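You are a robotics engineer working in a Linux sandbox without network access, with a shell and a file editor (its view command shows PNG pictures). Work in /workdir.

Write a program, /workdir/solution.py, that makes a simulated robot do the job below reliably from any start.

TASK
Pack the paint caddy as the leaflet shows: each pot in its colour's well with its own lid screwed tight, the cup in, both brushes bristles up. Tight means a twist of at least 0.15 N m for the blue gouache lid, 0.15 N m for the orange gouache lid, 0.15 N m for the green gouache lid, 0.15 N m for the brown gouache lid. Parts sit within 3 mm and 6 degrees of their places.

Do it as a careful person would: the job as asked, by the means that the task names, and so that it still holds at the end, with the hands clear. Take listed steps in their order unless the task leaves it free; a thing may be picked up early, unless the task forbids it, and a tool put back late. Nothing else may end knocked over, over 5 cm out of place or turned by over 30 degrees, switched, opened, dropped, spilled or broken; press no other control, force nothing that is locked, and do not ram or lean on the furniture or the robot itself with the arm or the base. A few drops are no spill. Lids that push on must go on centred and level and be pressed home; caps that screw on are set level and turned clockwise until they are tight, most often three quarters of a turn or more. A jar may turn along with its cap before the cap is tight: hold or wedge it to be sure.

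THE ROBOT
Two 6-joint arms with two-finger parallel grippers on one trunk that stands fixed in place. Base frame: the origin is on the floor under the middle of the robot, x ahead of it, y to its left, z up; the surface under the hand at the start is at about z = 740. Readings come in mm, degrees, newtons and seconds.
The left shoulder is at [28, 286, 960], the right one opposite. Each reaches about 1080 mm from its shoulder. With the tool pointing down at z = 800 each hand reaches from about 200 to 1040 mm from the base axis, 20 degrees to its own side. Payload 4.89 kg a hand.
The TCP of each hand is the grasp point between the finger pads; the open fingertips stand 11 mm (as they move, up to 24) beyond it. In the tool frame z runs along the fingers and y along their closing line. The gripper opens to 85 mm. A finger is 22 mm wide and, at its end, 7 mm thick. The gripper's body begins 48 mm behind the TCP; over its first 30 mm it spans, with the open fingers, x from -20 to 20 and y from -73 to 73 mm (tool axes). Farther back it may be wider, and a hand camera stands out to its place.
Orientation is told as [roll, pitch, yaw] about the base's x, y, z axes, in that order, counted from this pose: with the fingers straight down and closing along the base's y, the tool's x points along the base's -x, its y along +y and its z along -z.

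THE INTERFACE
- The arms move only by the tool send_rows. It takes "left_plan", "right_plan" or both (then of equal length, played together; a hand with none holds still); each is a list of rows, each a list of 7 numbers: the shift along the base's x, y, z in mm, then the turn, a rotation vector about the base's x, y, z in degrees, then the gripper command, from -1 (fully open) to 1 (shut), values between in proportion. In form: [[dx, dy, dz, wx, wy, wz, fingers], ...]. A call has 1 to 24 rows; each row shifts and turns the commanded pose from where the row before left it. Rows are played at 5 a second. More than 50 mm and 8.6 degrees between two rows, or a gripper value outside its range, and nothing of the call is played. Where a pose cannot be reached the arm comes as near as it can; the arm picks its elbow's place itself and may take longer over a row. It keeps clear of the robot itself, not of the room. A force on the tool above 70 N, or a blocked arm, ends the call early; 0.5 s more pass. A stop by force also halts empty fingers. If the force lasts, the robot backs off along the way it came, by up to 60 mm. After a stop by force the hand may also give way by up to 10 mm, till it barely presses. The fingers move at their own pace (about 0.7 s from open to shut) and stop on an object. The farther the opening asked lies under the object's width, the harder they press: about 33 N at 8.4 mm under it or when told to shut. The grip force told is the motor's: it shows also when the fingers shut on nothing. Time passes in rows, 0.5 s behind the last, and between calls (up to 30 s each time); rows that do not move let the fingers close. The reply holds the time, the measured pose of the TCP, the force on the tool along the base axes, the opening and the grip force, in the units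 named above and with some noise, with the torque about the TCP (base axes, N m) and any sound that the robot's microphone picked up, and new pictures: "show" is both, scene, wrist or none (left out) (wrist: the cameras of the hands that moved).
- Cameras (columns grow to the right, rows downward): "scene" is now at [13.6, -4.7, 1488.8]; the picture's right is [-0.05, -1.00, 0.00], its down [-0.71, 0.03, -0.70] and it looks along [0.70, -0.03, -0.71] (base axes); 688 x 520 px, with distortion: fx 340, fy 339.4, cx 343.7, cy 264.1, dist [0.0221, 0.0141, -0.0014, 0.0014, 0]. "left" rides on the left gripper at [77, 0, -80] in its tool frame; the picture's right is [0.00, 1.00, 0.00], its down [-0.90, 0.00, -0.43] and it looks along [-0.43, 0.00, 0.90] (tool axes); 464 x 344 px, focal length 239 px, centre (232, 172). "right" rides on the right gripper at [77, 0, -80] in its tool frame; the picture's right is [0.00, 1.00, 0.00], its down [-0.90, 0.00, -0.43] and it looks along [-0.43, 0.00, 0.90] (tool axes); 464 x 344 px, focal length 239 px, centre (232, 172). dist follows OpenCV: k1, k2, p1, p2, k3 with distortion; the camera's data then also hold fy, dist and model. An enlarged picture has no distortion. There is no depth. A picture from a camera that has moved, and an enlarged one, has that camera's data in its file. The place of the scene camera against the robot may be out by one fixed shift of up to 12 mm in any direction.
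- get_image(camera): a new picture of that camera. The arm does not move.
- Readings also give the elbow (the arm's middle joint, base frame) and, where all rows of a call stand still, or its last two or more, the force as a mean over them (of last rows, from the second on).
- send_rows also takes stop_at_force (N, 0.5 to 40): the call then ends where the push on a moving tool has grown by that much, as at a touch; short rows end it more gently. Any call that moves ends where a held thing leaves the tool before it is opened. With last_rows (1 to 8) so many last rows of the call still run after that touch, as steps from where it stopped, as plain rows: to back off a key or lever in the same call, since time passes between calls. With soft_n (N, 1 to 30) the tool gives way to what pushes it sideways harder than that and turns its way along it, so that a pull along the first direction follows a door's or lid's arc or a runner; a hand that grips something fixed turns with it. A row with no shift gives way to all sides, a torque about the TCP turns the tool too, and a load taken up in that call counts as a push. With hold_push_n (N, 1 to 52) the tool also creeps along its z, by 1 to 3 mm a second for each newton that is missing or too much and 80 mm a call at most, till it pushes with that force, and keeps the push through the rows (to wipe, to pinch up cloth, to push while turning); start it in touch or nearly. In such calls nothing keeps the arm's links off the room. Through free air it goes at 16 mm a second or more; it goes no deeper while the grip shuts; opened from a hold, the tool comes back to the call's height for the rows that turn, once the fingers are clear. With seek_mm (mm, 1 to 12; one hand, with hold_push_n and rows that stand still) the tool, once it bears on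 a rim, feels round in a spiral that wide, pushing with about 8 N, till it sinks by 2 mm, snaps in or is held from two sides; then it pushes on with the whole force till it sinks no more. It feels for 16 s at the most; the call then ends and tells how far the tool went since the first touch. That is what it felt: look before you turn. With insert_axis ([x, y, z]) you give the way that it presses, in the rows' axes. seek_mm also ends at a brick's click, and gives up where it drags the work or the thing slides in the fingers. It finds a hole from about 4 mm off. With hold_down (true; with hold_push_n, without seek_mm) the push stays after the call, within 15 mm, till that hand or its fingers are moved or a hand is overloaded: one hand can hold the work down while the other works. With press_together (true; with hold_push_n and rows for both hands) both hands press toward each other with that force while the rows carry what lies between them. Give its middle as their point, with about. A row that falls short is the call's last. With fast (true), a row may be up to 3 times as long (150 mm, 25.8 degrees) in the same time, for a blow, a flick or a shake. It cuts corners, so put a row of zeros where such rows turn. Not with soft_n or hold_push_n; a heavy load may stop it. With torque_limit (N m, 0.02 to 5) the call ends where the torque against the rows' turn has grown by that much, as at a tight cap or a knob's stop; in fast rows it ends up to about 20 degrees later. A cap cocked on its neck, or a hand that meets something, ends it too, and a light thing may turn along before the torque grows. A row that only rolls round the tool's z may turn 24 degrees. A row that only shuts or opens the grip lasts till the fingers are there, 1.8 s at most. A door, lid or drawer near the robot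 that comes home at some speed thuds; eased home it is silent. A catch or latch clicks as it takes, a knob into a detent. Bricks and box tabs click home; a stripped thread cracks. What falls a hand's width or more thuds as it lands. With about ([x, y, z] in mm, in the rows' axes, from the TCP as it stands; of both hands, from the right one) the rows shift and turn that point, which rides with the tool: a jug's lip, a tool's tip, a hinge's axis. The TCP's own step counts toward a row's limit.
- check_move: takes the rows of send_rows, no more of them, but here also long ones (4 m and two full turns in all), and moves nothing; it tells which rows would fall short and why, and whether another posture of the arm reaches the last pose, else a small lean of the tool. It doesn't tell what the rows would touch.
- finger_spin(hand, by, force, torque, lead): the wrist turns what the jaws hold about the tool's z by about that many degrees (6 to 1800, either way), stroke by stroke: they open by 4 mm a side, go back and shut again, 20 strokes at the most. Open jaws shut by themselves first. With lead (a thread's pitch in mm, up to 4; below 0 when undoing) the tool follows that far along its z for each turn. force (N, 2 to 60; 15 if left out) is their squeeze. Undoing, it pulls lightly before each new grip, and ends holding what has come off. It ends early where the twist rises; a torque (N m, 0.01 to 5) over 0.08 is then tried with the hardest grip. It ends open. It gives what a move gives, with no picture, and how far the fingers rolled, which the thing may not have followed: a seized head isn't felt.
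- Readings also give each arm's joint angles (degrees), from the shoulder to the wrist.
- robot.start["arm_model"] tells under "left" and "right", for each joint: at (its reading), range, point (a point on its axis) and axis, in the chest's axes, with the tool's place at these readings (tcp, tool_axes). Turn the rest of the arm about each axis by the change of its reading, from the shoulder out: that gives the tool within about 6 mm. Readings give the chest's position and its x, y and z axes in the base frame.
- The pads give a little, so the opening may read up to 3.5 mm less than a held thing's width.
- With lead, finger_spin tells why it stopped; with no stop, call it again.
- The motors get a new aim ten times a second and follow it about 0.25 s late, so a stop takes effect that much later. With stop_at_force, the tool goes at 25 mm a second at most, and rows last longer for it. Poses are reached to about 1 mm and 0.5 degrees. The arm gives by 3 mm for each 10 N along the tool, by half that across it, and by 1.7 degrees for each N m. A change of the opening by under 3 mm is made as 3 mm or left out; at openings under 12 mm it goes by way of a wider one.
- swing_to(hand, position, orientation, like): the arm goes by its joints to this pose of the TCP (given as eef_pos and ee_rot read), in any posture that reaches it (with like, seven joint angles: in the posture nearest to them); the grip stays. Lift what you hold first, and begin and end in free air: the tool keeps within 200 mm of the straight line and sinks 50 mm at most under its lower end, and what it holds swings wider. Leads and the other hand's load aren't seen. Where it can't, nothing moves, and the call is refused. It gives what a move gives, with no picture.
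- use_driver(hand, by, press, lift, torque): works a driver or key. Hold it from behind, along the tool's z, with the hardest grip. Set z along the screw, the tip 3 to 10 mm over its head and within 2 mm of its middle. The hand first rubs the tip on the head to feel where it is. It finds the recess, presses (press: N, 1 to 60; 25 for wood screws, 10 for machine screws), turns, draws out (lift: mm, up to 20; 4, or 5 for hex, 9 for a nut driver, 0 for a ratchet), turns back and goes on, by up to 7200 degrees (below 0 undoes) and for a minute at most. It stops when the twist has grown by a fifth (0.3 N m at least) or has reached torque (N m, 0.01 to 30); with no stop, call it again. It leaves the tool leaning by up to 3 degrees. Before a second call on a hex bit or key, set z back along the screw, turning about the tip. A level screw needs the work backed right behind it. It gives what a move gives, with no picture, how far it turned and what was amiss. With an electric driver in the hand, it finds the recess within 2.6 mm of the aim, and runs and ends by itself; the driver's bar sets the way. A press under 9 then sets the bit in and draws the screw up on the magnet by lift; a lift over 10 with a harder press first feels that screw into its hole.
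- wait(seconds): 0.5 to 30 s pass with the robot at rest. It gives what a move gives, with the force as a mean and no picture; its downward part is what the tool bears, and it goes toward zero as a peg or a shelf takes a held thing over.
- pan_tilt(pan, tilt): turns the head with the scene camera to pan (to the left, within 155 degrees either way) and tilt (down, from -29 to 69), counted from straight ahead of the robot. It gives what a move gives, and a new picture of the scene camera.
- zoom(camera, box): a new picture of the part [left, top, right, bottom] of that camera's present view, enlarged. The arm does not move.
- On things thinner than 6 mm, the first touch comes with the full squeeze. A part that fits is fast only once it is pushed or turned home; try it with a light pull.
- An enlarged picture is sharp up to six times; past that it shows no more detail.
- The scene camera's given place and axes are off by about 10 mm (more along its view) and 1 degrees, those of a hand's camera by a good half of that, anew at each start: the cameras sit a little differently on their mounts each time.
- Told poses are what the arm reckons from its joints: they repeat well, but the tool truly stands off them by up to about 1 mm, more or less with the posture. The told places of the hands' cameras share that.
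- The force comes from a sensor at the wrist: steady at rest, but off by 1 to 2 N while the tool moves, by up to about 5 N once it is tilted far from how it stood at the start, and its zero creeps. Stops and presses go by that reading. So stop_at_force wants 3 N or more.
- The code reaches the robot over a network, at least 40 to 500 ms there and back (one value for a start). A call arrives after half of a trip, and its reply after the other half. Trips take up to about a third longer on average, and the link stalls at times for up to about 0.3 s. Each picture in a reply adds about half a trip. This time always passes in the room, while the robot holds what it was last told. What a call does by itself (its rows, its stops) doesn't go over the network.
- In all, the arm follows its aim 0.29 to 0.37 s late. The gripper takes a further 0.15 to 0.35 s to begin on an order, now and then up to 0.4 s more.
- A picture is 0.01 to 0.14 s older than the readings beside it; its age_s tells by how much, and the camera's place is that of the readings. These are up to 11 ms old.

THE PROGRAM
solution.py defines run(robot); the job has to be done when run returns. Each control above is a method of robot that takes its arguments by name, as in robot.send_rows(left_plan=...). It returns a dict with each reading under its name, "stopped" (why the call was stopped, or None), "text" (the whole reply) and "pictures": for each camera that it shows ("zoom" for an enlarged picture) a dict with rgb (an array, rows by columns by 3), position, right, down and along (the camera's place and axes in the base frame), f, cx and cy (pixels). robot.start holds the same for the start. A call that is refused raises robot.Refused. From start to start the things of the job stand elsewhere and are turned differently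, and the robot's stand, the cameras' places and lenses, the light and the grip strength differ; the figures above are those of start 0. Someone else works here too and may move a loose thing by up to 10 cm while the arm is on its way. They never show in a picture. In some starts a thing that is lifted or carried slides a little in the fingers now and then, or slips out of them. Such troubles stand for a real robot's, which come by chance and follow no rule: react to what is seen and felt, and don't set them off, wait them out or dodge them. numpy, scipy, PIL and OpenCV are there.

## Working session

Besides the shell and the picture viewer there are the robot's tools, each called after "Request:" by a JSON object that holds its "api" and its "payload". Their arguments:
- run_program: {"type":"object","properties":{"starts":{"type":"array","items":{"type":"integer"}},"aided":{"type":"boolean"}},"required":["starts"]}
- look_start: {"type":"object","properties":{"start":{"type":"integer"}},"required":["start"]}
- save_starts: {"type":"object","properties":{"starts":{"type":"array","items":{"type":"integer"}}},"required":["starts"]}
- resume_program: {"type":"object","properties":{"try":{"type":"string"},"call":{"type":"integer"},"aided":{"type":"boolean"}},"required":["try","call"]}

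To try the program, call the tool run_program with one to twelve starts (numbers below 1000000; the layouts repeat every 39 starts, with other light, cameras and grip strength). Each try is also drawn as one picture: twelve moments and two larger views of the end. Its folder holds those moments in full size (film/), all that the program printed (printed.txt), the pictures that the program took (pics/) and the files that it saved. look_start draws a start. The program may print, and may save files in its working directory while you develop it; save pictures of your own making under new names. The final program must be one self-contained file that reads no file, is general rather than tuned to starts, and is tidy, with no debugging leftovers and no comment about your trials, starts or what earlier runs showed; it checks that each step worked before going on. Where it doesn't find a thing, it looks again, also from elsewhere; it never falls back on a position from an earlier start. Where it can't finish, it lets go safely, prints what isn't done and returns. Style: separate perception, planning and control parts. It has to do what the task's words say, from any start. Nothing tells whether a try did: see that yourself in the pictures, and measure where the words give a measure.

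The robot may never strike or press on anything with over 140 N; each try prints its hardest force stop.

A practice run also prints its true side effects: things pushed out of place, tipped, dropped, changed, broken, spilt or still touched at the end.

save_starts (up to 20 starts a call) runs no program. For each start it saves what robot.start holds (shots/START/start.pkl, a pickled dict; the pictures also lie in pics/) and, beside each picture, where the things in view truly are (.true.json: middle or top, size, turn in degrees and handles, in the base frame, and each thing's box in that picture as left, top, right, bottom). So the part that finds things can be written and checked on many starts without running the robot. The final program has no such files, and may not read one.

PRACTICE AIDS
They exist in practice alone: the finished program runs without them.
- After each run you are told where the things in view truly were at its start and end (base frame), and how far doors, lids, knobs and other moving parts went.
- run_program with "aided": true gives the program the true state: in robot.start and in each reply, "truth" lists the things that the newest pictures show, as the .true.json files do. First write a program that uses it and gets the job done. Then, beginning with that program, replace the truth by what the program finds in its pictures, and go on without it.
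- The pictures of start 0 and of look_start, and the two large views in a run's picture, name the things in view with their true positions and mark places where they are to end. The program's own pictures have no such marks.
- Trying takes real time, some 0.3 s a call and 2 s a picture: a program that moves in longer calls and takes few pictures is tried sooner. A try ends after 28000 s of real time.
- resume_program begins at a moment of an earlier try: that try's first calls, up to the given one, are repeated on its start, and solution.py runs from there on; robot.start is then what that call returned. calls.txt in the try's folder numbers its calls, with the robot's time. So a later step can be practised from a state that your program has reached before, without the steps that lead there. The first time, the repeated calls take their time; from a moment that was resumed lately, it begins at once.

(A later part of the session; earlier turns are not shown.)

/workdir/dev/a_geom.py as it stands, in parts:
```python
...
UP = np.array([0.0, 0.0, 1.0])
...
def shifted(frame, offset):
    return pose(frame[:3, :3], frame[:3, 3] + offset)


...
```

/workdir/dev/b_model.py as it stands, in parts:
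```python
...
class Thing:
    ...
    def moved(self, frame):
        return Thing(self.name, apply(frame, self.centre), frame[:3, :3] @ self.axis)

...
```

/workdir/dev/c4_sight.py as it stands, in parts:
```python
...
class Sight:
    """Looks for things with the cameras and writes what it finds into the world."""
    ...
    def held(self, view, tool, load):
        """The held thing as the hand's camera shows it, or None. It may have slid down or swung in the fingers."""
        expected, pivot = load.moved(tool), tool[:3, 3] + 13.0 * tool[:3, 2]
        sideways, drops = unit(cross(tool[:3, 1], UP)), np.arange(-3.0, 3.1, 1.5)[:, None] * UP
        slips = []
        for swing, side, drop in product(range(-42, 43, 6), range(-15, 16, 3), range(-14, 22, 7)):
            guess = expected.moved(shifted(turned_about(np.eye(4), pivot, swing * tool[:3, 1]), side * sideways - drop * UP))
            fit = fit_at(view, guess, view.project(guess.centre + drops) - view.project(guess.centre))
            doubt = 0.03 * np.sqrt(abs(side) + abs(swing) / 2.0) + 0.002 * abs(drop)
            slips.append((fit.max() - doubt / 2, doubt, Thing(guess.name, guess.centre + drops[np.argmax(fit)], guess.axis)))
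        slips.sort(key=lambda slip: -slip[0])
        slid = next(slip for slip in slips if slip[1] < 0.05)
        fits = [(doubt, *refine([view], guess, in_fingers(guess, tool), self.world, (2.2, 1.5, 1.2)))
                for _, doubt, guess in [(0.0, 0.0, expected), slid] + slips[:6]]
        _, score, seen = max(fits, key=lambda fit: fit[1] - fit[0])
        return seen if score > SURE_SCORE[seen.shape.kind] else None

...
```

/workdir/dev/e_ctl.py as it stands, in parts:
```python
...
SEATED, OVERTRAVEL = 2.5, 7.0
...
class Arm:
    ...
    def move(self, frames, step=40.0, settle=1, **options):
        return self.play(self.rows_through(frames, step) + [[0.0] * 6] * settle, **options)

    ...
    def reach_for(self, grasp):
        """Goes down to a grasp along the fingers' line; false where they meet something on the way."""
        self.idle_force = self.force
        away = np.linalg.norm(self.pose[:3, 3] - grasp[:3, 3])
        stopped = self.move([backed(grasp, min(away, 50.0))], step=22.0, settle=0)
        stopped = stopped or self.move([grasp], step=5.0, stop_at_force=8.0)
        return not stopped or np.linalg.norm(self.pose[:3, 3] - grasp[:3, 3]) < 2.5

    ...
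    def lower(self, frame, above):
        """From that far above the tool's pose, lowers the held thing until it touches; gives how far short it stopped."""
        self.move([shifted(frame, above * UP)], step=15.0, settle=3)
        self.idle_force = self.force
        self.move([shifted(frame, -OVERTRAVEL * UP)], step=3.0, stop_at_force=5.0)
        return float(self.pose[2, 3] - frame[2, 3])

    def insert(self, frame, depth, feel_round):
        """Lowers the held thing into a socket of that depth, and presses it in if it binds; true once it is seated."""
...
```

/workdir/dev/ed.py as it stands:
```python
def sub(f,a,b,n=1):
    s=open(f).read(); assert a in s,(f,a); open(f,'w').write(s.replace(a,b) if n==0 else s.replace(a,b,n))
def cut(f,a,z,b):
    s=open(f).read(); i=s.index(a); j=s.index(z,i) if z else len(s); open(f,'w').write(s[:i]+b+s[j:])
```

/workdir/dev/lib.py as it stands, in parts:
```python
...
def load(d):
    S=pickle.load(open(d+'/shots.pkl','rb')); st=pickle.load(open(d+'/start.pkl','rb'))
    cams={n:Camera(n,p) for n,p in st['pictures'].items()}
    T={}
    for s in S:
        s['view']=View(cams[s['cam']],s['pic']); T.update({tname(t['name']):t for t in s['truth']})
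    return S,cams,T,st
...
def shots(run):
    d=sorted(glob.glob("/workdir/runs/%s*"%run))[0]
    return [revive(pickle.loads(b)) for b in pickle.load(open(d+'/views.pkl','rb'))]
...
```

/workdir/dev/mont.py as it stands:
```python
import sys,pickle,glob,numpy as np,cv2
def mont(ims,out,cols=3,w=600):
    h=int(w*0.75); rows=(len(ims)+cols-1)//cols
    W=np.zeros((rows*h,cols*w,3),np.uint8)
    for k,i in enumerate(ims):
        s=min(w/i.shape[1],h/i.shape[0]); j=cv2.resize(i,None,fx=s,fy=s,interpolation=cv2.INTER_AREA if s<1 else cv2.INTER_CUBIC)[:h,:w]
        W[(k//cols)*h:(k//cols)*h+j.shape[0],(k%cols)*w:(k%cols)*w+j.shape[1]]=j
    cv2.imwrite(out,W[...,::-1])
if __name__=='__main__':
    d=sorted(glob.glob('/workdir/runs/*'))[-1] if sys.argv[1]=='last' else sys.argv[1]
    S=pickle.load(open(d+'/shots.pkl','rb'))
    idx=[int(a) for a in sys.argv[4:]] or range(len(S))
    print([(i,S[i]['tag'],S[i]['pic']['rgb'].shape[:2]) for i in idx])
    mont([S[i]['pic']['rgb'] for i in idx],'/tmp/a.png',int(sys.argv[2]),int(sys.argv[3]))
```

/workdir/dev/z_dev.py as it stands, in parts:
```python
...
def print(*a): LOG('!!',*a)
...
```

```bash
cd /workdir/dev && cat d_plan.py
```

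```text
# ======================================================================================
# Planning
# ======================================================================================

FULL_OPENING = 85.0
PAD_HALF_WIDTH, PAD_LENGTH = 11.0, 37.5
SAFE_Z = TABLE_Z + 74.0
HEAD = np.array([15.0, 0.0, 1490.0])
PARK = {"left": (500.0, 430.0, 1150.0), "right": (500.0, -400.0, 1150.0)}


def fingertip(opening):
    """How far the fingertips stand beyond the TCP; they move on an arc."""
    return float(np.sqrt(57.5 ** 2 - (opening / 2 - 5.5) ** 2) - 33.0)


@lru_cache(maxsize=None)
def gripper_balls(opening):
    """Balls (centres in the tool frame, radii) that cover the gripper and its camera."""
    tip, face = fingertip(opening), opening / 2
    balls = []
    for side in (-1.0, 1.0):
        balls += [(x, side * (face + y), tip - z, 0.0) for x in (-11, 0, 11) for y in (0.5, 7.5) for z in (0, 12, 24, 36)]
        balls += [(x, side * (face + 14), tip - z, 0.0) for x in (-8, 0, 8) for z in (6, 18, 30)]
        balls += [(x, side * (face + y), tip - 49, 12.0) for x in (-9, 9) for y in (9, 24)]
        balls += [(x, side * (face + 24 + share * (38 - face)), tip - 49 - share * (tip + 36), 14.0)
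                  for x in (-4, 4) for share in (0.35, 0.7, 1.0)]
        balls += [(0, side * 22, z, 25.0) for z in (-72, -92)]
    balls += [(0, 0, z, 44.0) for z in (-120, -150, -185, -215)]
    balls += [(80, 0, -98, 28.0), (50, 0, -116, 20.0), (-44, 0, -96, 24.0), (-44, 0, -120, 24.0)]
    balls = np.array(balls, float)
    return balls[:, :3], balls[:, 3]


def lowest_point(frame, opening, load=None):
    centres, radii = gripper_balls(round(opening))
    lowest = float((apply(frame, centres)[:, 2] - radii).min())
    return min(lowest, load.moved(frame).lowest) if load else lowest


class Planner:
    """Finds reachable, clear poses and ways for one arm."""

    def __init__(self, kinematics, world):
        self.kin, self.world = kinematics, world

    def body(self, q, opening, load=None):
        _, elbow, wrist, centre, frame = self.kin.chain(q)
        centres, radii = gripper_balls(round(opening))
        link = unit(cross(frame[:3, 2], cross(UP, wrist - self.kin.base)))
        knee = centre - self.kin.link * link
        arm = [centre - 15.0 * frame[:3, 2], (centre + knee) / 2, knee - 15.0 * link, (knee + wrist) / 2, wrist]
        arm += [wrist + share * (elbow - wrist) for share in (0.15, 0.3, 0.5)]
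        points, sizes = [apply(frame, centres), arm], [radii, [58.0, 50.0, 58.0, 50.0, 68.0, 52.0, 52.0, 52.0]]
        if load:
            points.append(load.moved(frame).surface())
            sizes.append(np.zeros(len(points[-1])))
        return np.vstack(points), np.concatenate(sizes)

    def clearance(self, frames, opening, load=None, slack=0.0, **options):
        """Least gap along the poses, or None where one is out of reach; slack (0 to 1) uses up the joints' margins."""
        joints = [self.kin.inverse(frame, slack) for frame in frames]
        if any(q is None for q in joints) or np.abs(np.diff(joints, axis=0)).max(initial=0.0) > 60.0:
            return None
        bodies = [self.body(q, opening, load) for q in joints]
        return self.world.clearance(np.vstack([b[0] for b in bodies]), np.concatenate([b[1] for b in bodies]), **options)

    def raised(self, frame, height, opening, load):
        """The pose with its lowest point lifted to that height, drawn in where the reach asks for it."""
        rise = height - lowest_point(frame, opening, load)
        if rise <= 0.5:
            return frame
        inward = unit((self.kin.base - frame[:3, 3]) * [1, 1, 0])
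        for pull in np.arange(0.0, rise + 1.0, 6.0):
            candidate = shifted(frame, rise * UP + pull * inward)
            if self.kin.inverse(candidate, 0.8) is not None:
                return candidate
        return None

    def route(self, start, goal, opening, load=None):
        """Poses from start to goal: up, across by the joints, and down."""
        ignore = (load.name,) if load else ()
        best, best_gap = None, -np.inf
        own = [self.clearance([frame], opening, load, 1.0, ignore=ignore) for frame in (start, goal)]
        least = min([2.0] + [gap - 0.5 for gap, frame in zip(own, (start, goal))
                             if gap is not None and lowest_point(frame, opening, load) > SAFE_Z - 30.0])
        for height in SAFE_Z + np.array([0.0, 25.0, 60.0, 100.0, 160.0]):
            ends = [self.raised(frame, height, opening, load) for frame in (start, goal)]
            if ends[0] is None or ends[1] is None:
                continue
            joints = [self.kin.inverse(frame, 1.0) for frame in ends]
            if joints[0] is None or joints[1] is None:
                continue
            count = int(np.abs(joints[1] - joints[0]).max() / 2.0) + 2
            way = np.linspace(joints[0], joints[1], count)
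            frames = [self.kin.forward(q) for q in way]
            sag = max(SAFE_Z - 3.0 - min(lowest_point(f, opening, load) for f in frames), 0.0)
            gap = min(self.world.clearance(*self.body(q, opening, load), ignore=ignore) for q in way) - sag
            if gap > best_gap + 1.0:
                best, best_gap = [ends[0]] + frames[1:-1] + [ends[1], goal], gap
            if gap >= 10.0 and sag == 0.0:
                break
        return best if best_gap > least else None

    def viewpoint(self, target, distance, yaw, lean=0.0, opening=FULL_OPENING, spread=40):
        """A clear pose, as near to that yaw and lean as may be, whose camera looks at the target."""
        options = [(abs(dy) + 1.5 * abs(dl), yaw + dy, lean + dl)
                   for dy in range(-spread, spread + 1, 10) for dl in range(0, 50, 5)]
        for _, y, l in sorted(options):
            rotation = tool_rotation(y, l)
            seen_at = HAND_CAMERA[:3, 3] + distance * HAND_CAMERA[:3, 2]
            frame = pose(rotation, target - rotation @ seen_at)
            gap = self.clearance([frame], opening)
            if gap is not None and gap > 12.0 and lowest_point(frame, opening) >= SAFE_Z - 3.0:
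                return frame
        return None


HOVER, APPROACH = 64.0, 70.0
PRESS_OPENING = 30.0

# For each kind: the stretch of its axis that the pads may bear on, the least length of that
# contact, and heights for the pads' middle with the best first.
HOLDS = {"pot": ((-22.0, 13.0), 10.0, (4.0, 8.0, 11.0, -2.0, -12.0, -20.0)),
         "cup": ((-20.0, 23.0), 10.0, (9.0, 13.0, 16.0, 2.0, -10.0, -18.0)),
         "lid": ((-6.5, 5.5), 4.5, (2.0, 10.5, 12.0, -10.5)),
         "brush": ((-30.0, 40.0), 6.0, (2.0, -6.0, 10.0, -14.0, 20.0))}


def gripping(thing, spin, lean, height):
    """The tool's pose when it is spun about the thing's axis and leans from it, with the pads at that height."""
    rotation = thing.axes @ tool_rotation(spin, lean)
    depth = fingertip(2 * thing.shape.radius) - PAD_HALF_WIDTH
    return pose(rotation, thing.centre + height * thing.axis - depth * rotation[:, 2])


def pressing(point, spin, lean):
    """The tool's pose with the lowest edge of its fingertips level and centred on the point."""
    rotation = tool_rotation(spin, lean)
    edge = np.array([-PAD_HALF_WIDTH * np.sign(round(rotation[2, 0], 2)), 0.0, fingertip(PRESS_OPENING)])
    return pose(rotation, point - rotation @ edge)


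def contact_length(load, overhang=0.0):
    """How much of a held thing's side lies on the pads, or within `overhang` beyond their tips."""
    heights = np.arange(*HOLDS[load.shape.kind][0], 0.5)
    x, _, z = (load.centre + heights[:, None] * load.axis).T
    tip = fingertip(2 * load.shape.radius)
    return 0.5 * np.count_nonzero((np.abs(x) < PAD_HALF_WIDTH) & (z < tip + overhang) & (z > tip - PAD_LENGTH))


def following(tool, old, new):
    """The tool's pose carried along by the least move that takes a thing from one pose to another."""
    return shifted(turned_about(tool, old.centre, turn_vector(aligning(old.axis, new.axis))), new.centre - old.centre)


def backed(tool, distance):
    return shifted(tool, -distance * tool[:3, 2])


def crowding(gap):
    return 0.0 if gap >= 12.0 else 60.0 / max(gap, 1.0) - 5.0


Transfer = namedtuple("Transfer", "cost side thing grasp opening goal")


class GraspPlanner(Planner):
    """Finds how one arm takes a part, sets it down and turns a lid."""

    def strain(self, frame):
        """A cost that grows as the pose nears the end of the arm's reach or of the wrist's turn."""
        q = self.kin.inverse(frame, 1.0)
        return 0.03 * abs(q[5]) + 0.3 * max(35.0 - q[2], 0.0)

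    def placing(self, load, goal, slack=0.0):
        """The best (cost, pose) that puts the held thing on the goal, or None; slack narrows the margins."""
        width, best = 2 * load.shape.radius, None
        level = self.world.level_at(goal.centre)
        toward = unit(cross([0.0, 1.0, 0.0], load.axis))
        held = np.column_stack([toward, cross(load.axis, toward), load.axis])
        for spin in range(0, 360, 15):
            rotation = goal.axes @ turn([0, 0, spin]) @ held.T
            frame = pose(rotation, goal.centre - rotation @ load.centre)
            if rotation[2, 2] > 0.15 * slack - 0.45 or lowest_point(frame, width) < level + 0.9 - 5.0 * slack:
                continue
            gap = self.clearance([shifted(frame, HOVER * UP), frame, backed(frame, APPROACH)], width + 10.0,
                                 slack=slack, ignore=(load.name,), above=level + 0.5)
            if gap is not None and gap > 2.5 - 3.0 * slack:
                cost = crowding(gap) + self.strain(frame) + 0.1 * angle_between(rotation[:, 2], -UP) + 20 * abs(rotation[2, 1])
                best = (cost, frame) if best is None or cost < best[0] else best
        return best

    def taking(self, thing, frame):
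        """The best (cost, opening) for taking the thing at that pose, or None."""
        width = 2 * thing.shape.radius
        level = min(self.world.level_at(thing.centre), thing.lowest + 0.5)
        options = dict(ignore=(thing.name,), above=level + 1.0)
        closed = self.clearance([frame, shifted(frame, 16.0 * UP)], width, **options)
        if closed is None or closed < 1.3:
            return None
        choices = []
        for margin in (20.0, 10.0):
            gap = self.clearance([backed(frame, d) for d in (APPROACH, 35.0, 15.0, 0.0)], width + margin, **options)
            if gap is not None and gap > 1.3 and lowest_point(frame, width + margin) > level + 0.8:
                choices.append((0.5 * crowding(closed) + crowding(gap) + 0.4 * (20.0 - margin), width + margin))
        return (min(choices)[0] + self.strain(frame), min(choices)[1]) if choices else None

    def grasps(self, thing, leans):
        """Poses that grip the thing and stay above its support, as (cost, pose), the cheapest first."""
        _, least, heights = HOLDS[thing.shape.kind]
        width, top = 2 * thing.shape.radius, self.world.level_at(thing.centre)
        level = min(top, thing.lowest + 0.5)
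        if thing.shape is LID and abs(thing.axis[2]) > 0.7:
            heights = (2.0 * np.sign(thing.axis[2]),)
        found = []
        for (lean, lean_cost), spin in product(leans, range(0, 360, 15)):
            frame = gripping(thing, spin, lean, heights[0])
            slant = angle_between(frame[:3, 2], -UP)
            if slant > 56.0 or abs(frame[2, 1]) > 0.52 or self.kin.inverse(frame) is None:
                continue
            for rank, height in enumerate(heights):
                frame = gripping(thing, spin, lean, height)
                lifts = [max(z + 1.4 - lowest_point(frame, width), 0.0) for z in (level, top)]
                extras = (0.0,) if thing.tilt < 3.0 and thing.shape is not LID else (0, 1.5, 3, 4.5, 6.5, 10, 13)
                for extra in {*extras, lifts[1] - lifts[0]}:
                    raised = shifted(frame, (lifts[0] + extra) * UP)
                    load = thing.moved(np.linalg.inv(raised))
                    cost = lean_cost + 0.1 * slant + 25 * abs(frame[2, 1]) + 2 * rank + extra
                    if contact_length(load, -1.5) >= least:
                        found.append((cost + 20 * least / contact_length(load), raised))
                    elif (abs(lean) == 90 or thing.shape is LID) and thing.shape.kind != "brush" \
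                            and contact_length(load, 2.5) >= least:
                        found.append((cost + 190.0 - 40.0 * contact_length(load, 2.5) / least, raised))
        upright = [(cost, frame) for cost, frame in found if frame[2, 2] < -0.98 and thing.shape.kind != "brush"]
        found += [(cost + 60.0 + 4.0 * abs(aside), shifted(frame, aside * frame[:3, 0])) for cost, frame in upright
                  for aside in (-6.0, -3.0, 3.0, 6.0) if abs(thing.axis[2]) > 0.9]
        return sorted(found, key=lambda pair: pair[0])

    def transfer(self, side, thing, goal, leans):
        """The cheapest way to take the thing and put it on the goal, or None."""
        best, placings = None, {}
        for cost, frame in self.grasps(thing, leans):
            if best and cost + min(p[0] for p in placings.values() if p) >= best.cost:
                break
            load = thing.moved(np.linalg.inv(frame))
            key = (*np.round(load.centre[::2]), *np.round(load.axis * 20))
            taking = self.taking(thing, frame) if placings.get(key, True) else None
            if taking and key not in placings:
                placings[key] = self.placing(load, goal)
            if taking and placings[key] and (best is None or cost + taking[0] + placings[key][0] < best.cost):
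                best = Transfer(cost + taking[0] + placings[key][0], side, thing, frame, taking[1], goal)
        return best

    def stroke(self, lid, opening):
        """The longest clockwise stroke on a lid that sits on its pot, as (cost, spin at its start, lean, sweep)."""
        best = None
        for lean in (0, 6, -6, 12, -12, 18, -18, 25, -25, 32, -32):
            if best and best[0] < abs(lean):
                break
            sweep, roll = -10, None
            for spin in range(-360, 361, 10):
                frame = gripping(lid, spin, lean, 0.0)
                gap = self.clearance([frame, backed(frame, APPROACH)], opening, ignore=(lid.name, lid.colour + " pot"))
                q = self.kin.inverse(frame) if gap is not None and gap > 3.0 else None
                sweep = -10 if q is None else sweep + 10 if roll is None or abs(q[5] - roll) < 30.0 else 0
                roll = None if q is None else q[5]
                cost = abs(lean) + 1500.0 / max(min(sweep, 280), 1)
                if sweep >= 40 and (best is None or cost < best[0]):
                    best = (cost, spin, lean, sweep)
        return best


def leans_for(thing, goal, final):
    """Leans of the tool from the thing's axis that suit this move, each with its cost."""
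    both = lambda leans, cost: [(sign * lean, cost(lean) + 15.0 * (sign < 0 and lean < 70))
                                for lean in leans for sign in (1, -1) if sign > 0 or lean]
    if thing.tilt < 45.0:
        return both((0, 8, 16, 24, 32) + (() if final else (40,)), lambda lean: 0.8 * lean)
    if goal.tilt < 45.0:
        return [] if thing.tilt > 120.0 else both((36, 40, 45, 50, 55, 60), lambda lean: 0.4 * abs(lean - 45))
    return both((90, 80, 100, 70, 110, 60, 120, 50, 130, 137, 144, 150), lambda lean: 0.2 * abs(lean - 90))


def free_spots(world, thing, count=6):
    """Points with room for the thing and the fingers: before the caddy, or for a brush on a board near by."""
    points = np.array([(x, y, TABLE_Z) for x in np.arange(world.front_edge + 85.0, world.caddy[0, 3] + 60.0, 20.0)
                       for y in np.arange(world.right_wall + 170.0, 400.0, 20.0)])
    inset = np.max([-board.edge_distance(points) for board in world.boards] + [np.full(len(points), -np.inf)], axis=0)
    points[inset > 0.0, 2] += BOARD_SIZE[2]
    solids = world.boxes()[len(world.boards):] + [t for n, t in world.things.items() if n != thing.name]
    room = np.min([solid.distance(points + 8.0 * UP) for solid in solids] + [np.abs(inset) + 25.0 * (inset > 0.0)], axis=0)
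    room -= thing.shape.half
    if thing.shape.kind == "brush":
        cost = np.linalg.norm(points - thing.centre, axis=1) + 60.0 * (inset < 0.0) + 6.0 * np.maximum(40.0 - room, 0.0)
    else:
        wanted = np.array([max(world.front_edge + 160.0, world.caddy[0, 3] - 230.0),
                           world.caddy[1, 3] + np.clip(thing.centre[1] - world.caddy[1, 3], -120.0, 120.0)])
        cost = np.linalg.norm(points[:, :2] - wanted, axis=1) + 300.0 * (inset > 0.0) + 6.0 * np.maximum(75.0 - room, 0.0)
    spots = []
    for index in np.argsort(cost):
        if room[index] > 22.0 and len(spots) < count and all(flat_distance(points[index], s) > 90.0 for s in spots):
            spots.append(points[index])
    return spots


def viewpoints(planners, point, distance=230.0):
    """Two (side, pose) pairs from which hand cameras see the point from well apart, and aside from the head's view."""
    options = [(side, p.viewpoint(point, distance, yaw, lean, spread=0))
               for side, p in planners.items() for yaw in range(-180, 180, 30) for lean in (0.0, 20.0)]
    options = [(side, frame, frame[:3, :3] @ HAND_CAMERA[:3, 2]) for side, frame in options if frame is not None]
    head = unit(point - HEAD)

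    def worth(pair):
        (side, _, first), (other, _, second) = pair
        apart = [min(angle_between(a, b), 60.0) for a, b in ((first, second), (first, head), (second, head))]
        return 2.0 * apart[0] + 0.5 * sum(apart[1:]) + 8.0 * (side == other) - 40.0 * max(first[2], second[2], -0.8)

    return [option[:2] for option in max(combinations(options, 2), key=worth, default=())]


def search_points(world, hints):
    """Points on the table to look at for a lost part: the hints, then the rest, from near them outward."""
    grid = [np.array([x, y, TABLE_Z]) for x in np.arange(world.front_edge + 110.0, world.leaflet_foot[0], 190.0)
            for y in np.arange(world.right_wall + 130.0, 600.0, 200.0)]
    last = hints[-1] if hints else world.caddy[:3, 3]
    return hints + sorted(grid, key=lambda point: flat_distance(point, last))


def rests(world, thing, upright):
    """Poses on free spots in which the thing can be left for a while.

    A brush is turned as little as may be: lying across, it would roll toward the table's edge."""
    axes = [UP] if upright else [heading(a) for a in (180, 140, 220, 100, 260, 50, 310, 0)]
    poses = [Thing(thing.name, spot, axis).resting_on(spot[2]) for spot in free_spots(world, thing) for axis in axes]
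    if thing.shape.kind == "brush":
        poses.sort(key=lambda t: flat_distance(t.centre, thing.centre) + 1.5 * angle_between(t.axis, thing.axis)
                   + 250.0 * abs(t.axis[1]))
    return poses


def cheapest(planners, thing, goal, final):
    moves = [p.transfer(side, thing, goal, leans_for(thing, goal, final)) for side, p in planners.items()]
    return min([m for m in moves if m], key=lambda m: m.cost, default=None)


def plan_move(planners, world, thing):
    """The next move that brings the thing nearer to its place: straight there, or by way of a rest."""
    place = world.place(thing.name)
    if world.in_the_way(thing.name):
        return None
    direct = cheapest(planners, thing, place, True) if thing.shape.kind == "brush" or thing.tilt < 45.0 else None
    return direct or plan_aside(planners, world, thing)


def can_take(planners, thing, goal):
    """Whether any hand has room for a grasp that suits a move to such a goal."""
    leans = leans_for(thing, goal, False)
    return any(p.taking(thing, frame) for p in planners.values() for _, frame in p.grasps(thing, leans))


def plan_aside(planners, world, thing):
    """A move to a free spot, from which the thing is easier to put in its place."""
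    is_brush = thing.shape.kind == "brush"
    upright, lying = [] if is_brush else rests(world, thing, True)[:2], rests(world, thing, False)
    goals = [(goal, 0.0) for goal in upright] if upright and can_take(planners, thing, upright[0]) else []
    if lying and (is_brush or thing.tilt > 45.0) and can_take(planners, thing, lying[0]):
        after = world.place(thing.name) if is_brush else upright[0]
        sequels = ((goal, cheapest(planners, goal, after, is_brush)) for goal in lying)
        goals = chain(goals, islice(((goal, max(move.cost - 60.0, 0.0)) for goal, move in sequels if move), 6))
    best, least = None, np.inf
    for goal, sequel_cost in goals:
        move = cheapest(planners, thing, goal, False)
        if move and move.cost + sequel_cost < least - 15.0:
            best, least = move, move.cost + sequel_cost
        if least < 55.0:
            break
    return best
```

```bash
cd /workdir/dev && cat t21.py | head -30; ls -d ../runs/02[0-4]* ../runs/017* | tr '\n' ' '
```

```text
from lib import *
import glob
# brush ends and hues against truth
for d in sorted(glob.glob('/workdir/runs/015*')):
  for s in shots(d.split('/')[-1]):
    t=s.get('thing')
    if not t or t.shape.kind!='brush' or s['tag']=='held' and t.tilt<45: continue
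    q=s['T'][t.name]; v=s['view']
    if np.linalg.norm(t.centre-q['centre'])>6: continue
    e=s['seen'] or t
    c=np.array(q['centre']); c=e.centre+((c-e.centre)@e.axis)*e.axis
    to=unit(v.frame[:3,3]-c); side=unit(to-(to@e.axis)*e.axis)
    hs=np.arange(-70,40,.25); px=v.project(c+hs[:,None]*e.axis+side*t.shape.radius)[None]
    hsv=cv2.cvtColor(sample(cv2.GaussianBlur(v.rgb,(0,0),.8).astype(np.float32)/255*v.camera.gains,px),cv2.COLOR_RGB2HSV)[0]
    sat=hsv[:,1]; m=(hs>8)&(hs<28); g=np.abs(np.gradient(ndimage.gaussian_filter1d(sat,2)))
    mid=(hs>-25)&(hs<-15)
    print(d[-6:],s['n'],s['tag'],v.camera.name[0],t.name[:5],'tilt %.0f head %.1f'%(t.tilt,hs[m][np.argmax(g[m])]),'hsv',np.median(hsv[mid],0),'paint %.2f'%sample(v.paint(t.colour),px)[0][mid].mean())
../runs/017_start107 ../runs/017_start114 ../runs/017_start5 ../runs/017_start81 ../runs/017_start87 ../runs/017_start92 ../runs/020_start107 ../runs/020_start80 ../runs/020_start81 ../runs/020_start89 ../runs/021_start0 ../runs/021_start17 ../runs/021_start8 ../runs/022_start1 ../runs/023_start1 ../runs/023_start12 ../runs/023_start20 ../runs/023_start23 ../runs/023_start6 ../runs/023_start8 ../runs/024_start0 ../runs/024_start2 ../runs/024_start27 ../runs/024_start6 
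```

```bash
cd /workdir/dev && cat > t41.py <<'E'
from lib import *
import time
# replay of the in-hand check on stored pictures
for run in sys.argv[1:]:
  for d in sorted(glob.glob('/workdir/runs/%s*'%run)):
    n=0;bad=[];t0=time.time()
    for s in shots(d.split('/')[-1]):
        if s['tag']!='held': continue
        v=s['view']; tool=v.hand.tool; load=s['thing'].moved(np.linalg.inv(tool)); q=s['T'][load.name]
        r=Sight(None,s['world']).held(v,tool,load); n+=1
        e=lambda t: None if t is None else np.round(np.append(t.centre-q['centre'],t.tilt-q['tilt']),1).tolist()
        a,b=e(s['seen']),e(r); lim=6 if 'brush' in load.name else 3
        if a is None or b is None or max(map(abs,a))>lim or max(map(abs,b))>lim: bad.append((s['n'],load.name,'was',a,'now',b))
    print(d.split('/')[-1],n,'%.1fs each'%((time.time()-t0)/max(n,1)))
    for x in bad: print('   ',*x)
E
python3 - <<'E'
import sys; sys.path.insert(0,'.')
from ed import *
sub('c4_sight.py','range(-14, 22, 7))','range(-14, 36, 7))')
sub('e_ctl.py','''        self.move([shifted(frame, above * UP)], step=15.0, settle=3)
        self.idle_force = self.force
        self.move([shifted(frame, -OVERTRAVEL * UP)], step=3.0, stop_at_force=5.0)
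''','''        self.idle_force = self.force
        if not self.move([shifted(frame, above * UP)], step=5.0, settle=3, stop_at_force=10.0):
            self.idle_force = self.force
            self.move([shifted(frame, -OVERTRAVEL * UP)], step=3.0, stop_at_force=5.0)
''')
E
export OMP_NUM_THREADS=1; (timeout 550 python3 -u t41.py 024 > /tmp/a.txt 2>&1 &) ; timeout 550 python3 -u t41.py 020 > /tmp/b.txt 2>&1; sleep 20; cat /tmp/a.txt /tmp/b.txt
```

```text
024_start0 13 2.1s each
024_start2 20 1.1s each
    97 brown pot was None now [0.9, 0.2, -1.6, 0.3]
    102 brown pot was [-0.7, 0.3, 34.1, -0.6] now [-0.1, 0.3, -1.4, 0.5]
    107 brown pot was [-0.5, -0.2, 35.0, -1.8] now [0.2, -0.1, -0.9, -0.0]
024_start27 13 1.3s each
024_start6 13 1.4s each
020_start107 15 1.9s each
020_start80 14 1.3s each
    418 thin brush was [7.5, -0.7, -4.0, -1.0] now [7.5, -0.7, -4.0, -1.0]
020_start81 16 1.3s each
    107 orange pot was [-1.5, 0.8, -0.5, -4.9] now [-1.5, 0.8, -0.5, -4.9]
020_start89 12 1.3s each
```

```bash
cd /workdir/dev && cat a_geom.py b_model.py
```

```text
from collections import namedtuple
from contextlib import suppress
from functools import lru_cache
from itertools import chain, combinations, islice, product

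import numpy as np
import cv2
from scipy import ndimage
from scipy.optimize import least_squares
from scipy.spatial.transform import Rotation, Slerp

# ======================================================================================
# Geometry helpers (mm and degrees; poses are 4 x 4 matrices in the base frame)
# ======================================================================================

UP = np.array([0.0, 0.0, 1.0])
TOOL_DOWN = np.diag([-1.0, 1.0, -1.0])


def unit(v):
    v = np.asarray(v, float)
    return v / np.maximum(np.linalg.norm(v, axis=-1, keepdims=True), 1e-12)


def cross(a, b):
    return np.array([a[1] * b[2] - a[2] * b[1], a[2] * b[0] - a[0] * b[2], a[0] * b[1] - a[1] * b[0]], float)


def turn(rotvec_deg):
    return Rotation.from_rotvec(np.asarray(rotvec_deg, float), degrees=True).as_matrix()


def turn_vector(matrix):
    return Rotation.from_matrix(matrix).as_rotvec(degrees=True)


def pose(rotation, position):
    out = np.eye(4)
    out[:3, :3], out[:3, 3] = rotation, position
    return out


def shifted(frame, offset):
    return pose(frame[:3, :3], frame[:3, 3] + offset)


def turned_about(frame, point, rotvec_deg):
    rotation = turn(rotvec_deg)
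    return pose(rotation @ frame[:3, :3], point + rotation @ (frame[:3, 3] - point))


def apply(frame, points):
    return np.asarray(points, float) @ frame[:3, :3].T + frame[:3, 3]


def angle_between(a, b):
    return float(np.degrees(np.arccos(np.clip(unit(a) @ unit(b), -1.0, 1.0))))


def aligning(a, b):
    """The smallest rotation that takes direction a to direction b."""
    normal = cross(unit(a), unit(b))
    if np.linalg.norm(normal) < 1e-9:
        normal = across(a)[0]
    return turn(unit(normal) * angle_between(a, b))


def across(axis):
    """Two unit vectors square to the axis and to each other; the first is level."""
    axis = unit(axis)
    first = cross(UP, axis)
    first = unit(first) if np.linalg.norm(first) > 1e-6 else np.array([1.0, 0.0, 0.0])
    return first, cross(axis, first)


def heading(degrees):
    return np.array([np.cos(np.radians(degrees)), np.sin(np.radians(degrees)), 0.0])


def tool_rotation(yaw, lean=0.0):
    """Tool turned by yaw about the vertical; lean > 0 points the fingers away from the camera's side."""
    return turn([0, 0, yaw]) @ turn([0, -lean, 0]) @ TOOL_DOWN


def wrap(degrees):
    return (degrees + 180.0) % 360.0 - 180.0


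def flat_distance(a, b):
    return float(np.hypot(a[0] - b[0], a[1] - b[1]))


class Kinematics:
    """Closed-form kinematics of one arm in its elbow-up posture."""

    def __init__(self, start, side):
        model = start["arm_model"][side]
        points, axes, tcp = np.array(model["point"]), np.array(model["axis"]), np.array(model["tcp"])
        normal = axes[1]
        in_plane = lambda v: float(np.linalg.norm(v - (v @ normal) * normal))
        self.sign = 1.0 if side == "left" else -1.0
        self.base = points[0] + np.array(start["chest position"])
        self.upper, self.fore = in_plane(points[3] - points[1]), in_plane(points[4] - points[3])
        self.lateral = float((points[5] - points[0]) @ normal)
        self.link = abs(float((points[6] - points[5]) @ axes[5]))
        self.tool = float((tcp - points[5]) @ np.array(model["tool_axes"])[2])
        self.limits = np.delete(np.array(model["range"]), 2, axis=0)

    def _plane(self, q0):
        out = heading(-self.sign * q0)
        return out, np.array([-out[1], out[0], 0.0])

    def chain(self, q):
        """Shoulder, elbow, first wrist joint, wrist centre and the tool's pose."""
        out, normal = self._plane(q[0])
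        ray = lambda a: out * np.sin(np.radians(a)) + UP * np.cos(np.radians(a))
        elbow = self.base + self.upper * ray(q[1])
        wrist = elbow + self.fore * ray(q[1] + q[2])
        link = ray(q[1] + q[2] - q[3] + 90.0)
        centre = wrist + self.lateral * normal + self.link * link
        rotation = np.column_stack([-link, normal, cross(-link, normal)])
        rotation = turn(link * self.sign * (q[4] - 90.0)) @ rotation @ turn([0, 0, -self.sign * q[5]])
        return self.base, elbow, wrist, centre, pose(rotation, centre + self.tool * rotation[:, 2])

    def forward(self, q):
        return self.chain(q)[-1]

    def inverse(self, frame, slack=0.0):
        """Joint angles for a tool pose, or None out of reach; with slack 1, no margin is kept to the reach's end."""
        margin, least_bend = 4.0 - 5.0 * slack, 14.0 * (1.0 - slack)
        x, _, z = frame[:3, :3].T
        centre = frame[:3, 3] - self.tool * z - self.base
        radius = np.hypot(centre[0], centre[1])
        if radius < 2.0 * abs(self.lateral):
            return None
        azimuth = np.degrees(np.arctan2(centre[1], centre[0]) - np.arcsin(self.lateral / radius))
        out, normal = self._plane(-self.sign * azimuth)
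        z_out, z_side = z @ out, z @ normal
        if abs(z_side) > 0.95:
            return None
        slope = np.arctan2(-z[2], z_out)
        link = out * np.sin(slope) + UP * np.cos(slope)
        wrist = centre - self.link * link
        reach, height = wrist @ out, wrist[2]
        cosine = (reach ** 2 + height ** 2 - self.upper ** 2 - self.fore ** 2) / (2 * self.upper * self.fore)
        if not -1.0 < cosine < np.cos(np.radians(least_bend)):
            return None
        bend = np.arccos(cosine)
        lift = np.arctan2(reach, height) - np.arctan2(self.fore * np.sin(bend), self.upper + self.fore * cosine)
        roll = np.degrees(np.arctan2(x @ cross(link, z), -x @ link))
        q = np.array([-self.sign * azimuth, np.degrees(lift), np.degrees(bend),
                      np.degrees(lift + bend - slope) + 90.0,
                      90.0 + self.sign * np.degrees(np.arcsin(z_side)), -self.sign * roll])
        if np.any(q < self.limits[:, 0] + margin) or np.any(q > self.limits[:, 1] - margin):
            return None
        return q


# ======================================================================================
# Model of the things
# ======================================================================================

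TABLE_Z = 740.0
BOARD_SIZE = (320.0, 270.0, 12.0)
RAIL_SIZE, STOP_SIZE, RAIL_OFFSETS = (8.0, 62.0, 10.0), (8.0, 24.0, 16.0), (-33.0, 27.0)
LEAFLET_WIDTH, LEAFLET_SLOPE = 420.0, 0.35
COLOURS = ("brown", "blue", "orange", "green")

# The caddy's frame: origin under its middle, x along its front row of wells, y to the back row.
CADDY_SIZE = (244.0, 160.0, 20.3)
WELL_FLOOR, PLAY = 6.0, 0.6
RING_RADII = (23.5, 29.7)
WELLS = {"blue": (-78.0, -39.0), "orange": (0.0, -39.0), "green": (78.0, -39.0),
         "brown": (-78.0, 39.0), "cup": (0.0, 39.0)}
BLOCK_MIDDLE, BLOCK_SIZE = (80.5, 39.0), (75.0, 38.0, 36.0)
HOLES = {"thick brush": (60.0, 39.0), "thin brush": (100.0, 39.0)}


class Shape:
    """A solid of revolution; the profile of its painted part is (radius, height from its middle) pairs."""

    def __init__(self, kind, radius, half, profile):
        self.kind, self.radius, self.half, self.profile = kind, radius, half, np.array(profile, float)


POT = Shape("pot", 21.0, 25.0, [(19.2, -25.0), (21.0, -22.0), (20.9, 13.0), (18.5, 25.0)])
LID = Shape("lid", 23.0, 6.5, [(22.7, -6.5), (22.8, 5.1), (21.3, 6.3)])
CUP = Shape("cup", 22.0, 23.0, [(20.3, -23.3), (22.0, -20.5), (22.1, 23.0)])
THICK_BRUSH = Shape("brush", 8.0, 58.0, [(6.6, -57.6), (7.4, -56.0), (8.0, 22.0)])
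THIN_BRUSH = Shape("brush", 6.0, 58.0, [(4.9, -57.6), (5.5, -56.0), (6.0, 22.0)])
LID_SINK, LID_TRAVEL = 3.0, 4.0

PARTS = {**{c + " pot": (POT, c) for c in COLOURS}, **{c + " lid": (LID, c) for c in COLOURS},
         "cup": (CUP, "white"), "thick brush": (THICK_BRUSH, "red"), "thin brush": (THIN_BRUSH, "yellow")}


class Thing:
    """A part at a pose; its axis points to its mouth, top or bristles."""

    def __init__(self, name, centre, axis):
        self.name, self.centre, self.axis = name, np.array(centre, float), unit(axis)
        self.shape, self.colour = PARTS[name]

    def moved(self, frame):
        return Thing(self.name, apply(frame, self.centre), frame[:3, :3] @ self.axis)

    @property
    def tilt(self):
        return angle_between(self.axis, UP)

    @property
    def is_plain(self):
        """Whether it rests as such a part mostly does: a brush lying, anything else upright."""
        return abs(self.tilt - 90.0 * (self.shape.kind == "brush")) < 3.0

    @property
    def lowest(self):
        sine = np.hypot(self.axis[0], self.axis[1])
        return float(self.centre[2] - self.shape.half * abs(self.axis[2]) - self.shape.radius * sine)

    def resting_on(self, level):
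        return Thing(self.name, self.centre + (level - self.lowest) * UP, self.axis)

    @property
    def axes(self):
        """A rotation whose z is the axis and whose x is level."""
        return np.column_stack([*across(self.axis), self.axis])

    def settled(self):
        """The thing with its axis made plumb or level where it nearly is."""
        if abs(self.axis[2]) > 0.997:
            return Thing(self.name, self.centre, UP * self.axis[2])
        return Thing(self.name, self.centre, self.axis * [1, 1, abs(self.axis[2]) > 0.05])

    def circle(self, radius, height, count):
        first, second = across(self.axis)
        angles = np.linspace(0.0, 2 * np.pi, count, endpoint=False)[:, None]
        return self.centre + height * self.axis + radius * (np.cos(angles) * first + np.sin(angles) * second)

    def surface(self, count=12):
        heights = np.linspace(-self.shape.half, self.shape.half, int(self.shape.half / 12) + 2)
        return np.vstack([self.circle(self.shape.radius, h, count) for h in heights])

    def distance(self, points):
        offset = points - self.centre
        along = offset @ self.axis
        radial = np.sqrt(np.maximum((offset ** 2).sum(-1) - along ** 2, 0.0)) - self.shape.radius
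        return outside_distance(np.stack([radial, np.abs(along) - self.shape.half], -1))


def is_near(thing, other):
    return thing.name == other.name and np.linalg.norm(thing.centre - other.centre) < 7.0


def caps(lid, pot):
    """Whether a lid lies on a pot's mouth."""
    return lid.shape is LID and pot.shape is POT and np.linalg.norm(lid.centre - pot.centre - POT.half * pot.axis) < 13.0


class Box:
    """An upright box that stands on the origin of its frame."""

    def __init__(self, frame, size):
        self.frame, self.size = frame, np.array(size, float)
        self.top = float(frame[2, 3] + size[2])

    def local(self, points):
        return (np.asarray(points, float) - self.frame[:3, 3]) @ self.frame[:3, :3]

    def distance(self, points):
        return outside_distance(np.abs(self.local(points) - [0, 0, self.size[2] / 2]) - self.size / 2)

    def edge_distance(self, points):
        """Level distance from the outline; below zero inside it."""
        return outside_distance(np.abs(self.local(points)[..., :2]) - self.size[:2] / 2)

    def depth(self, points):
        """How far the deepest of the points lies within the box's top and sides."""
        return float(np.minimum(self.top - points[:, 2], -self.edge_distance(points)).max())

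    def outward(self, point):
        """The level direction that leads away from the box's nearest edge."""
        return unit([self.edge_distance(point + step) - self.edge_distance(point - step) for step in np.eye(3)])


def outside_distance(excess):
    return np.linalg.norm(np.maximum(excess, 0.0), axis=-1) + np.minimum(excess.max(-1), 0.0)


def level_frame(x, y, yaw, z=TABLE_Z):
    return pose(turn([0, 0, yaw]), [x, y, z])


def yaw_of(frame):
    return float(np.degrees(np.arctan2(frame[1, 0], frame[0, 0])))


class World:
    """What is known of the table: the parts, the caddy, the boards, the leaflet and the walls.

    `unaccounted` has, for each part that is lost from sight, the spot where it was last."""

    def __init__(self):
        self.things, self.caddy, self.boards, self.rack = {}, None, [], []
        self.far_wall, self.right_wall, self.front_edge = np.inf, -np.inf, -np.inf
        self.leaflet_foot = np.array([np.inf, 0.0])
        self.unaccounted = {}

    def place(self, name, caddy=None):
        """The part as it is to sit in the caddy."""
        shape, colour = PARTS[name]
        spot = HOLES[name] if shape.kind == "brush" else WELLS["cup" if shape is CUP else colour]
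        height = WELL_FLOOR + (2 * POT.half - LID_SINK if shape is LID else shape.half)
        return Thing(name, apply(self.caddy if caddy is None else caddy, [*spot, height]), UP)

    def seats(self, name):
        """Every way in which the part can sit in the caddy: its own place first."""
        place = self.place(name)
        if place.shape is LID:
            spots = [self.place(c + " lid").centre + LID_TRAVEL * UP for c in COLOURS if self.is_placed(c + " pot")]
        else:
            spots = [] if place.shape.kind == "brush" else [apply(self.caddy, [*w, place.centre[2] - self.caddy[2, 3]])
                                                            for w in WELLS.values()]
        return [place] + [Thing(name, spot, UP) for spot in spots]

    def is_placed(self, name):
        """Whether the part is known to sit in its place; a lid need not be screwed down."""
        thing, place = self.things.get(name), self.place(name)
        return (thing is not None and flat_distance(thing.centre, place.centre) < 4.0 and thing.tilt < 6.0
                and -3.5 < thing.centre[2] - place.centre[2] < 3.5 + LID_TRAVEL * (thing.shape is LID))

    def in_the_way(self, name):
        """The loose parts that lie in or over this one's place."""
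        column = np.vstack([self.place(name).surface() + rise * UP for rise in (0.0, 20.0, 40.0)])
        column = np.vstack([column, (column + self.place(name).centre) / 2])
        return [n for n, t in self.things.items() if n != name and not self.is_placed(n) and t.distance(column).min() < 1.0]

    def neighbours(self, name):
        """The parts near this one that can be moved out of its way: loose ones first, and the nearest first."""
        own, place = self.things[name].surface(), self.place(name).surface()
        gaps = {}
        for other, thing in self.things.items():
            if not self.is_placed(other):
                gaps[other] = thing.distance(np.vstack([own, place])).min()
            elif thing.shape is not LID and not any(caps(t, thing) for t in self.things.values()):
                gaps[other] = thing.distance(own).min() + 25.0
        return sorted((other for other, gap in gaps.items() if other != name and gap < 60.0), key=gaps.get)

    def boxes(self):
        block = self.caddy @ level_frame(*BLOCK_MIDDLE, 0.0, 0.0)
        return self.boards + self.rack + [Box(self.caddy, CADDY_SIZE), Box(block, BLOCK_SIZE)]

    def supports(self, shape):
        """What a part of that shape may rest on, besides the table."""
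        caddy, high = Box(self.caddy, CADDY_SIZE), BOARD_SIZE[2] + RAIL_SIZE[2]
        if shape.kind != "brush":
            return self.boards + [caddy]
        if not self.rack:
            return [Box(b.frame, [*BOARD_SIZE[:2], high]) for b in self.boards] + [caddy]
        middle = np.mean([b.frame[:3, 3] for b in self.rack], axis=0)
        return self.boards + [Box(level_frame(*middle[:2], yaw_of(self.rack[0].frame)), [40.0, 110.0, high]), caddy]

    def level_at(self, point, inset=0.0):
        return max([TABLE_Z] + [b.top for b in self.supports(POT) if b.edge_distance(point) < -inset])

    def on_bench(self, points):
        """Whether points, as seen from the robot, lie over the table and not behind the leaflet."""
        x, y, foot = points[..., 0], points[..., 1], self.leaflet_foot
        hidden = (x > foot[0]) & (np.abs(y * foot[0] - foot[1] * x) < x * LEAFLET_WIDTH / 2)
        return (self.front_edge < x) & (x < self.far_wall) & (self.right_wall < y) & (y < 650.0) & ~hidden

    def clearance(self, points, radii, ignore=(), above=-np.inf):
        """Least gap between the balls and all solids whose top is higher than `above`."""
        x, y, z = points.T
        leaflet = np.column_stack([0.94 * (self.leaflet_foot[0] + LEAFLET_SLOPE * (z - TABLE_Z) - x),
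                                   np.abs(y - self.leaflet_foot[1]) - LEAFLET_WIDTH / 2 - 8.0])
        gap = np.min([self.far_wall - x, y - self.right_wall, outside_distance(leaflet)], axis=0)
        if above < TABLE_Z:
            gap = np.minimum(gap, z - TABLE_Z)
        least = float((gap - radii).min())
        low = z - radii < TABLE_Z + 160.0
        if not low.any():
            return least
        points, radii = points[low], radii[low]
        lower, upper = points.min(0) - 130.0, points.max(0) + 130.0
        solids = [b for b in self.boxes() if b.top > above]
        perhaps = {n: self.place(n) for n in HOLES if n in self.unaccounted}
        solids += [t for n, t in {**perhaps, **self.things}.items()
                   if n not in ignore and np.all(t.centre > lower) and np.all(t.centre < upper)]
        return min([least] + [float((solid.distance(points) - radii).min()) for solid in solids])
```

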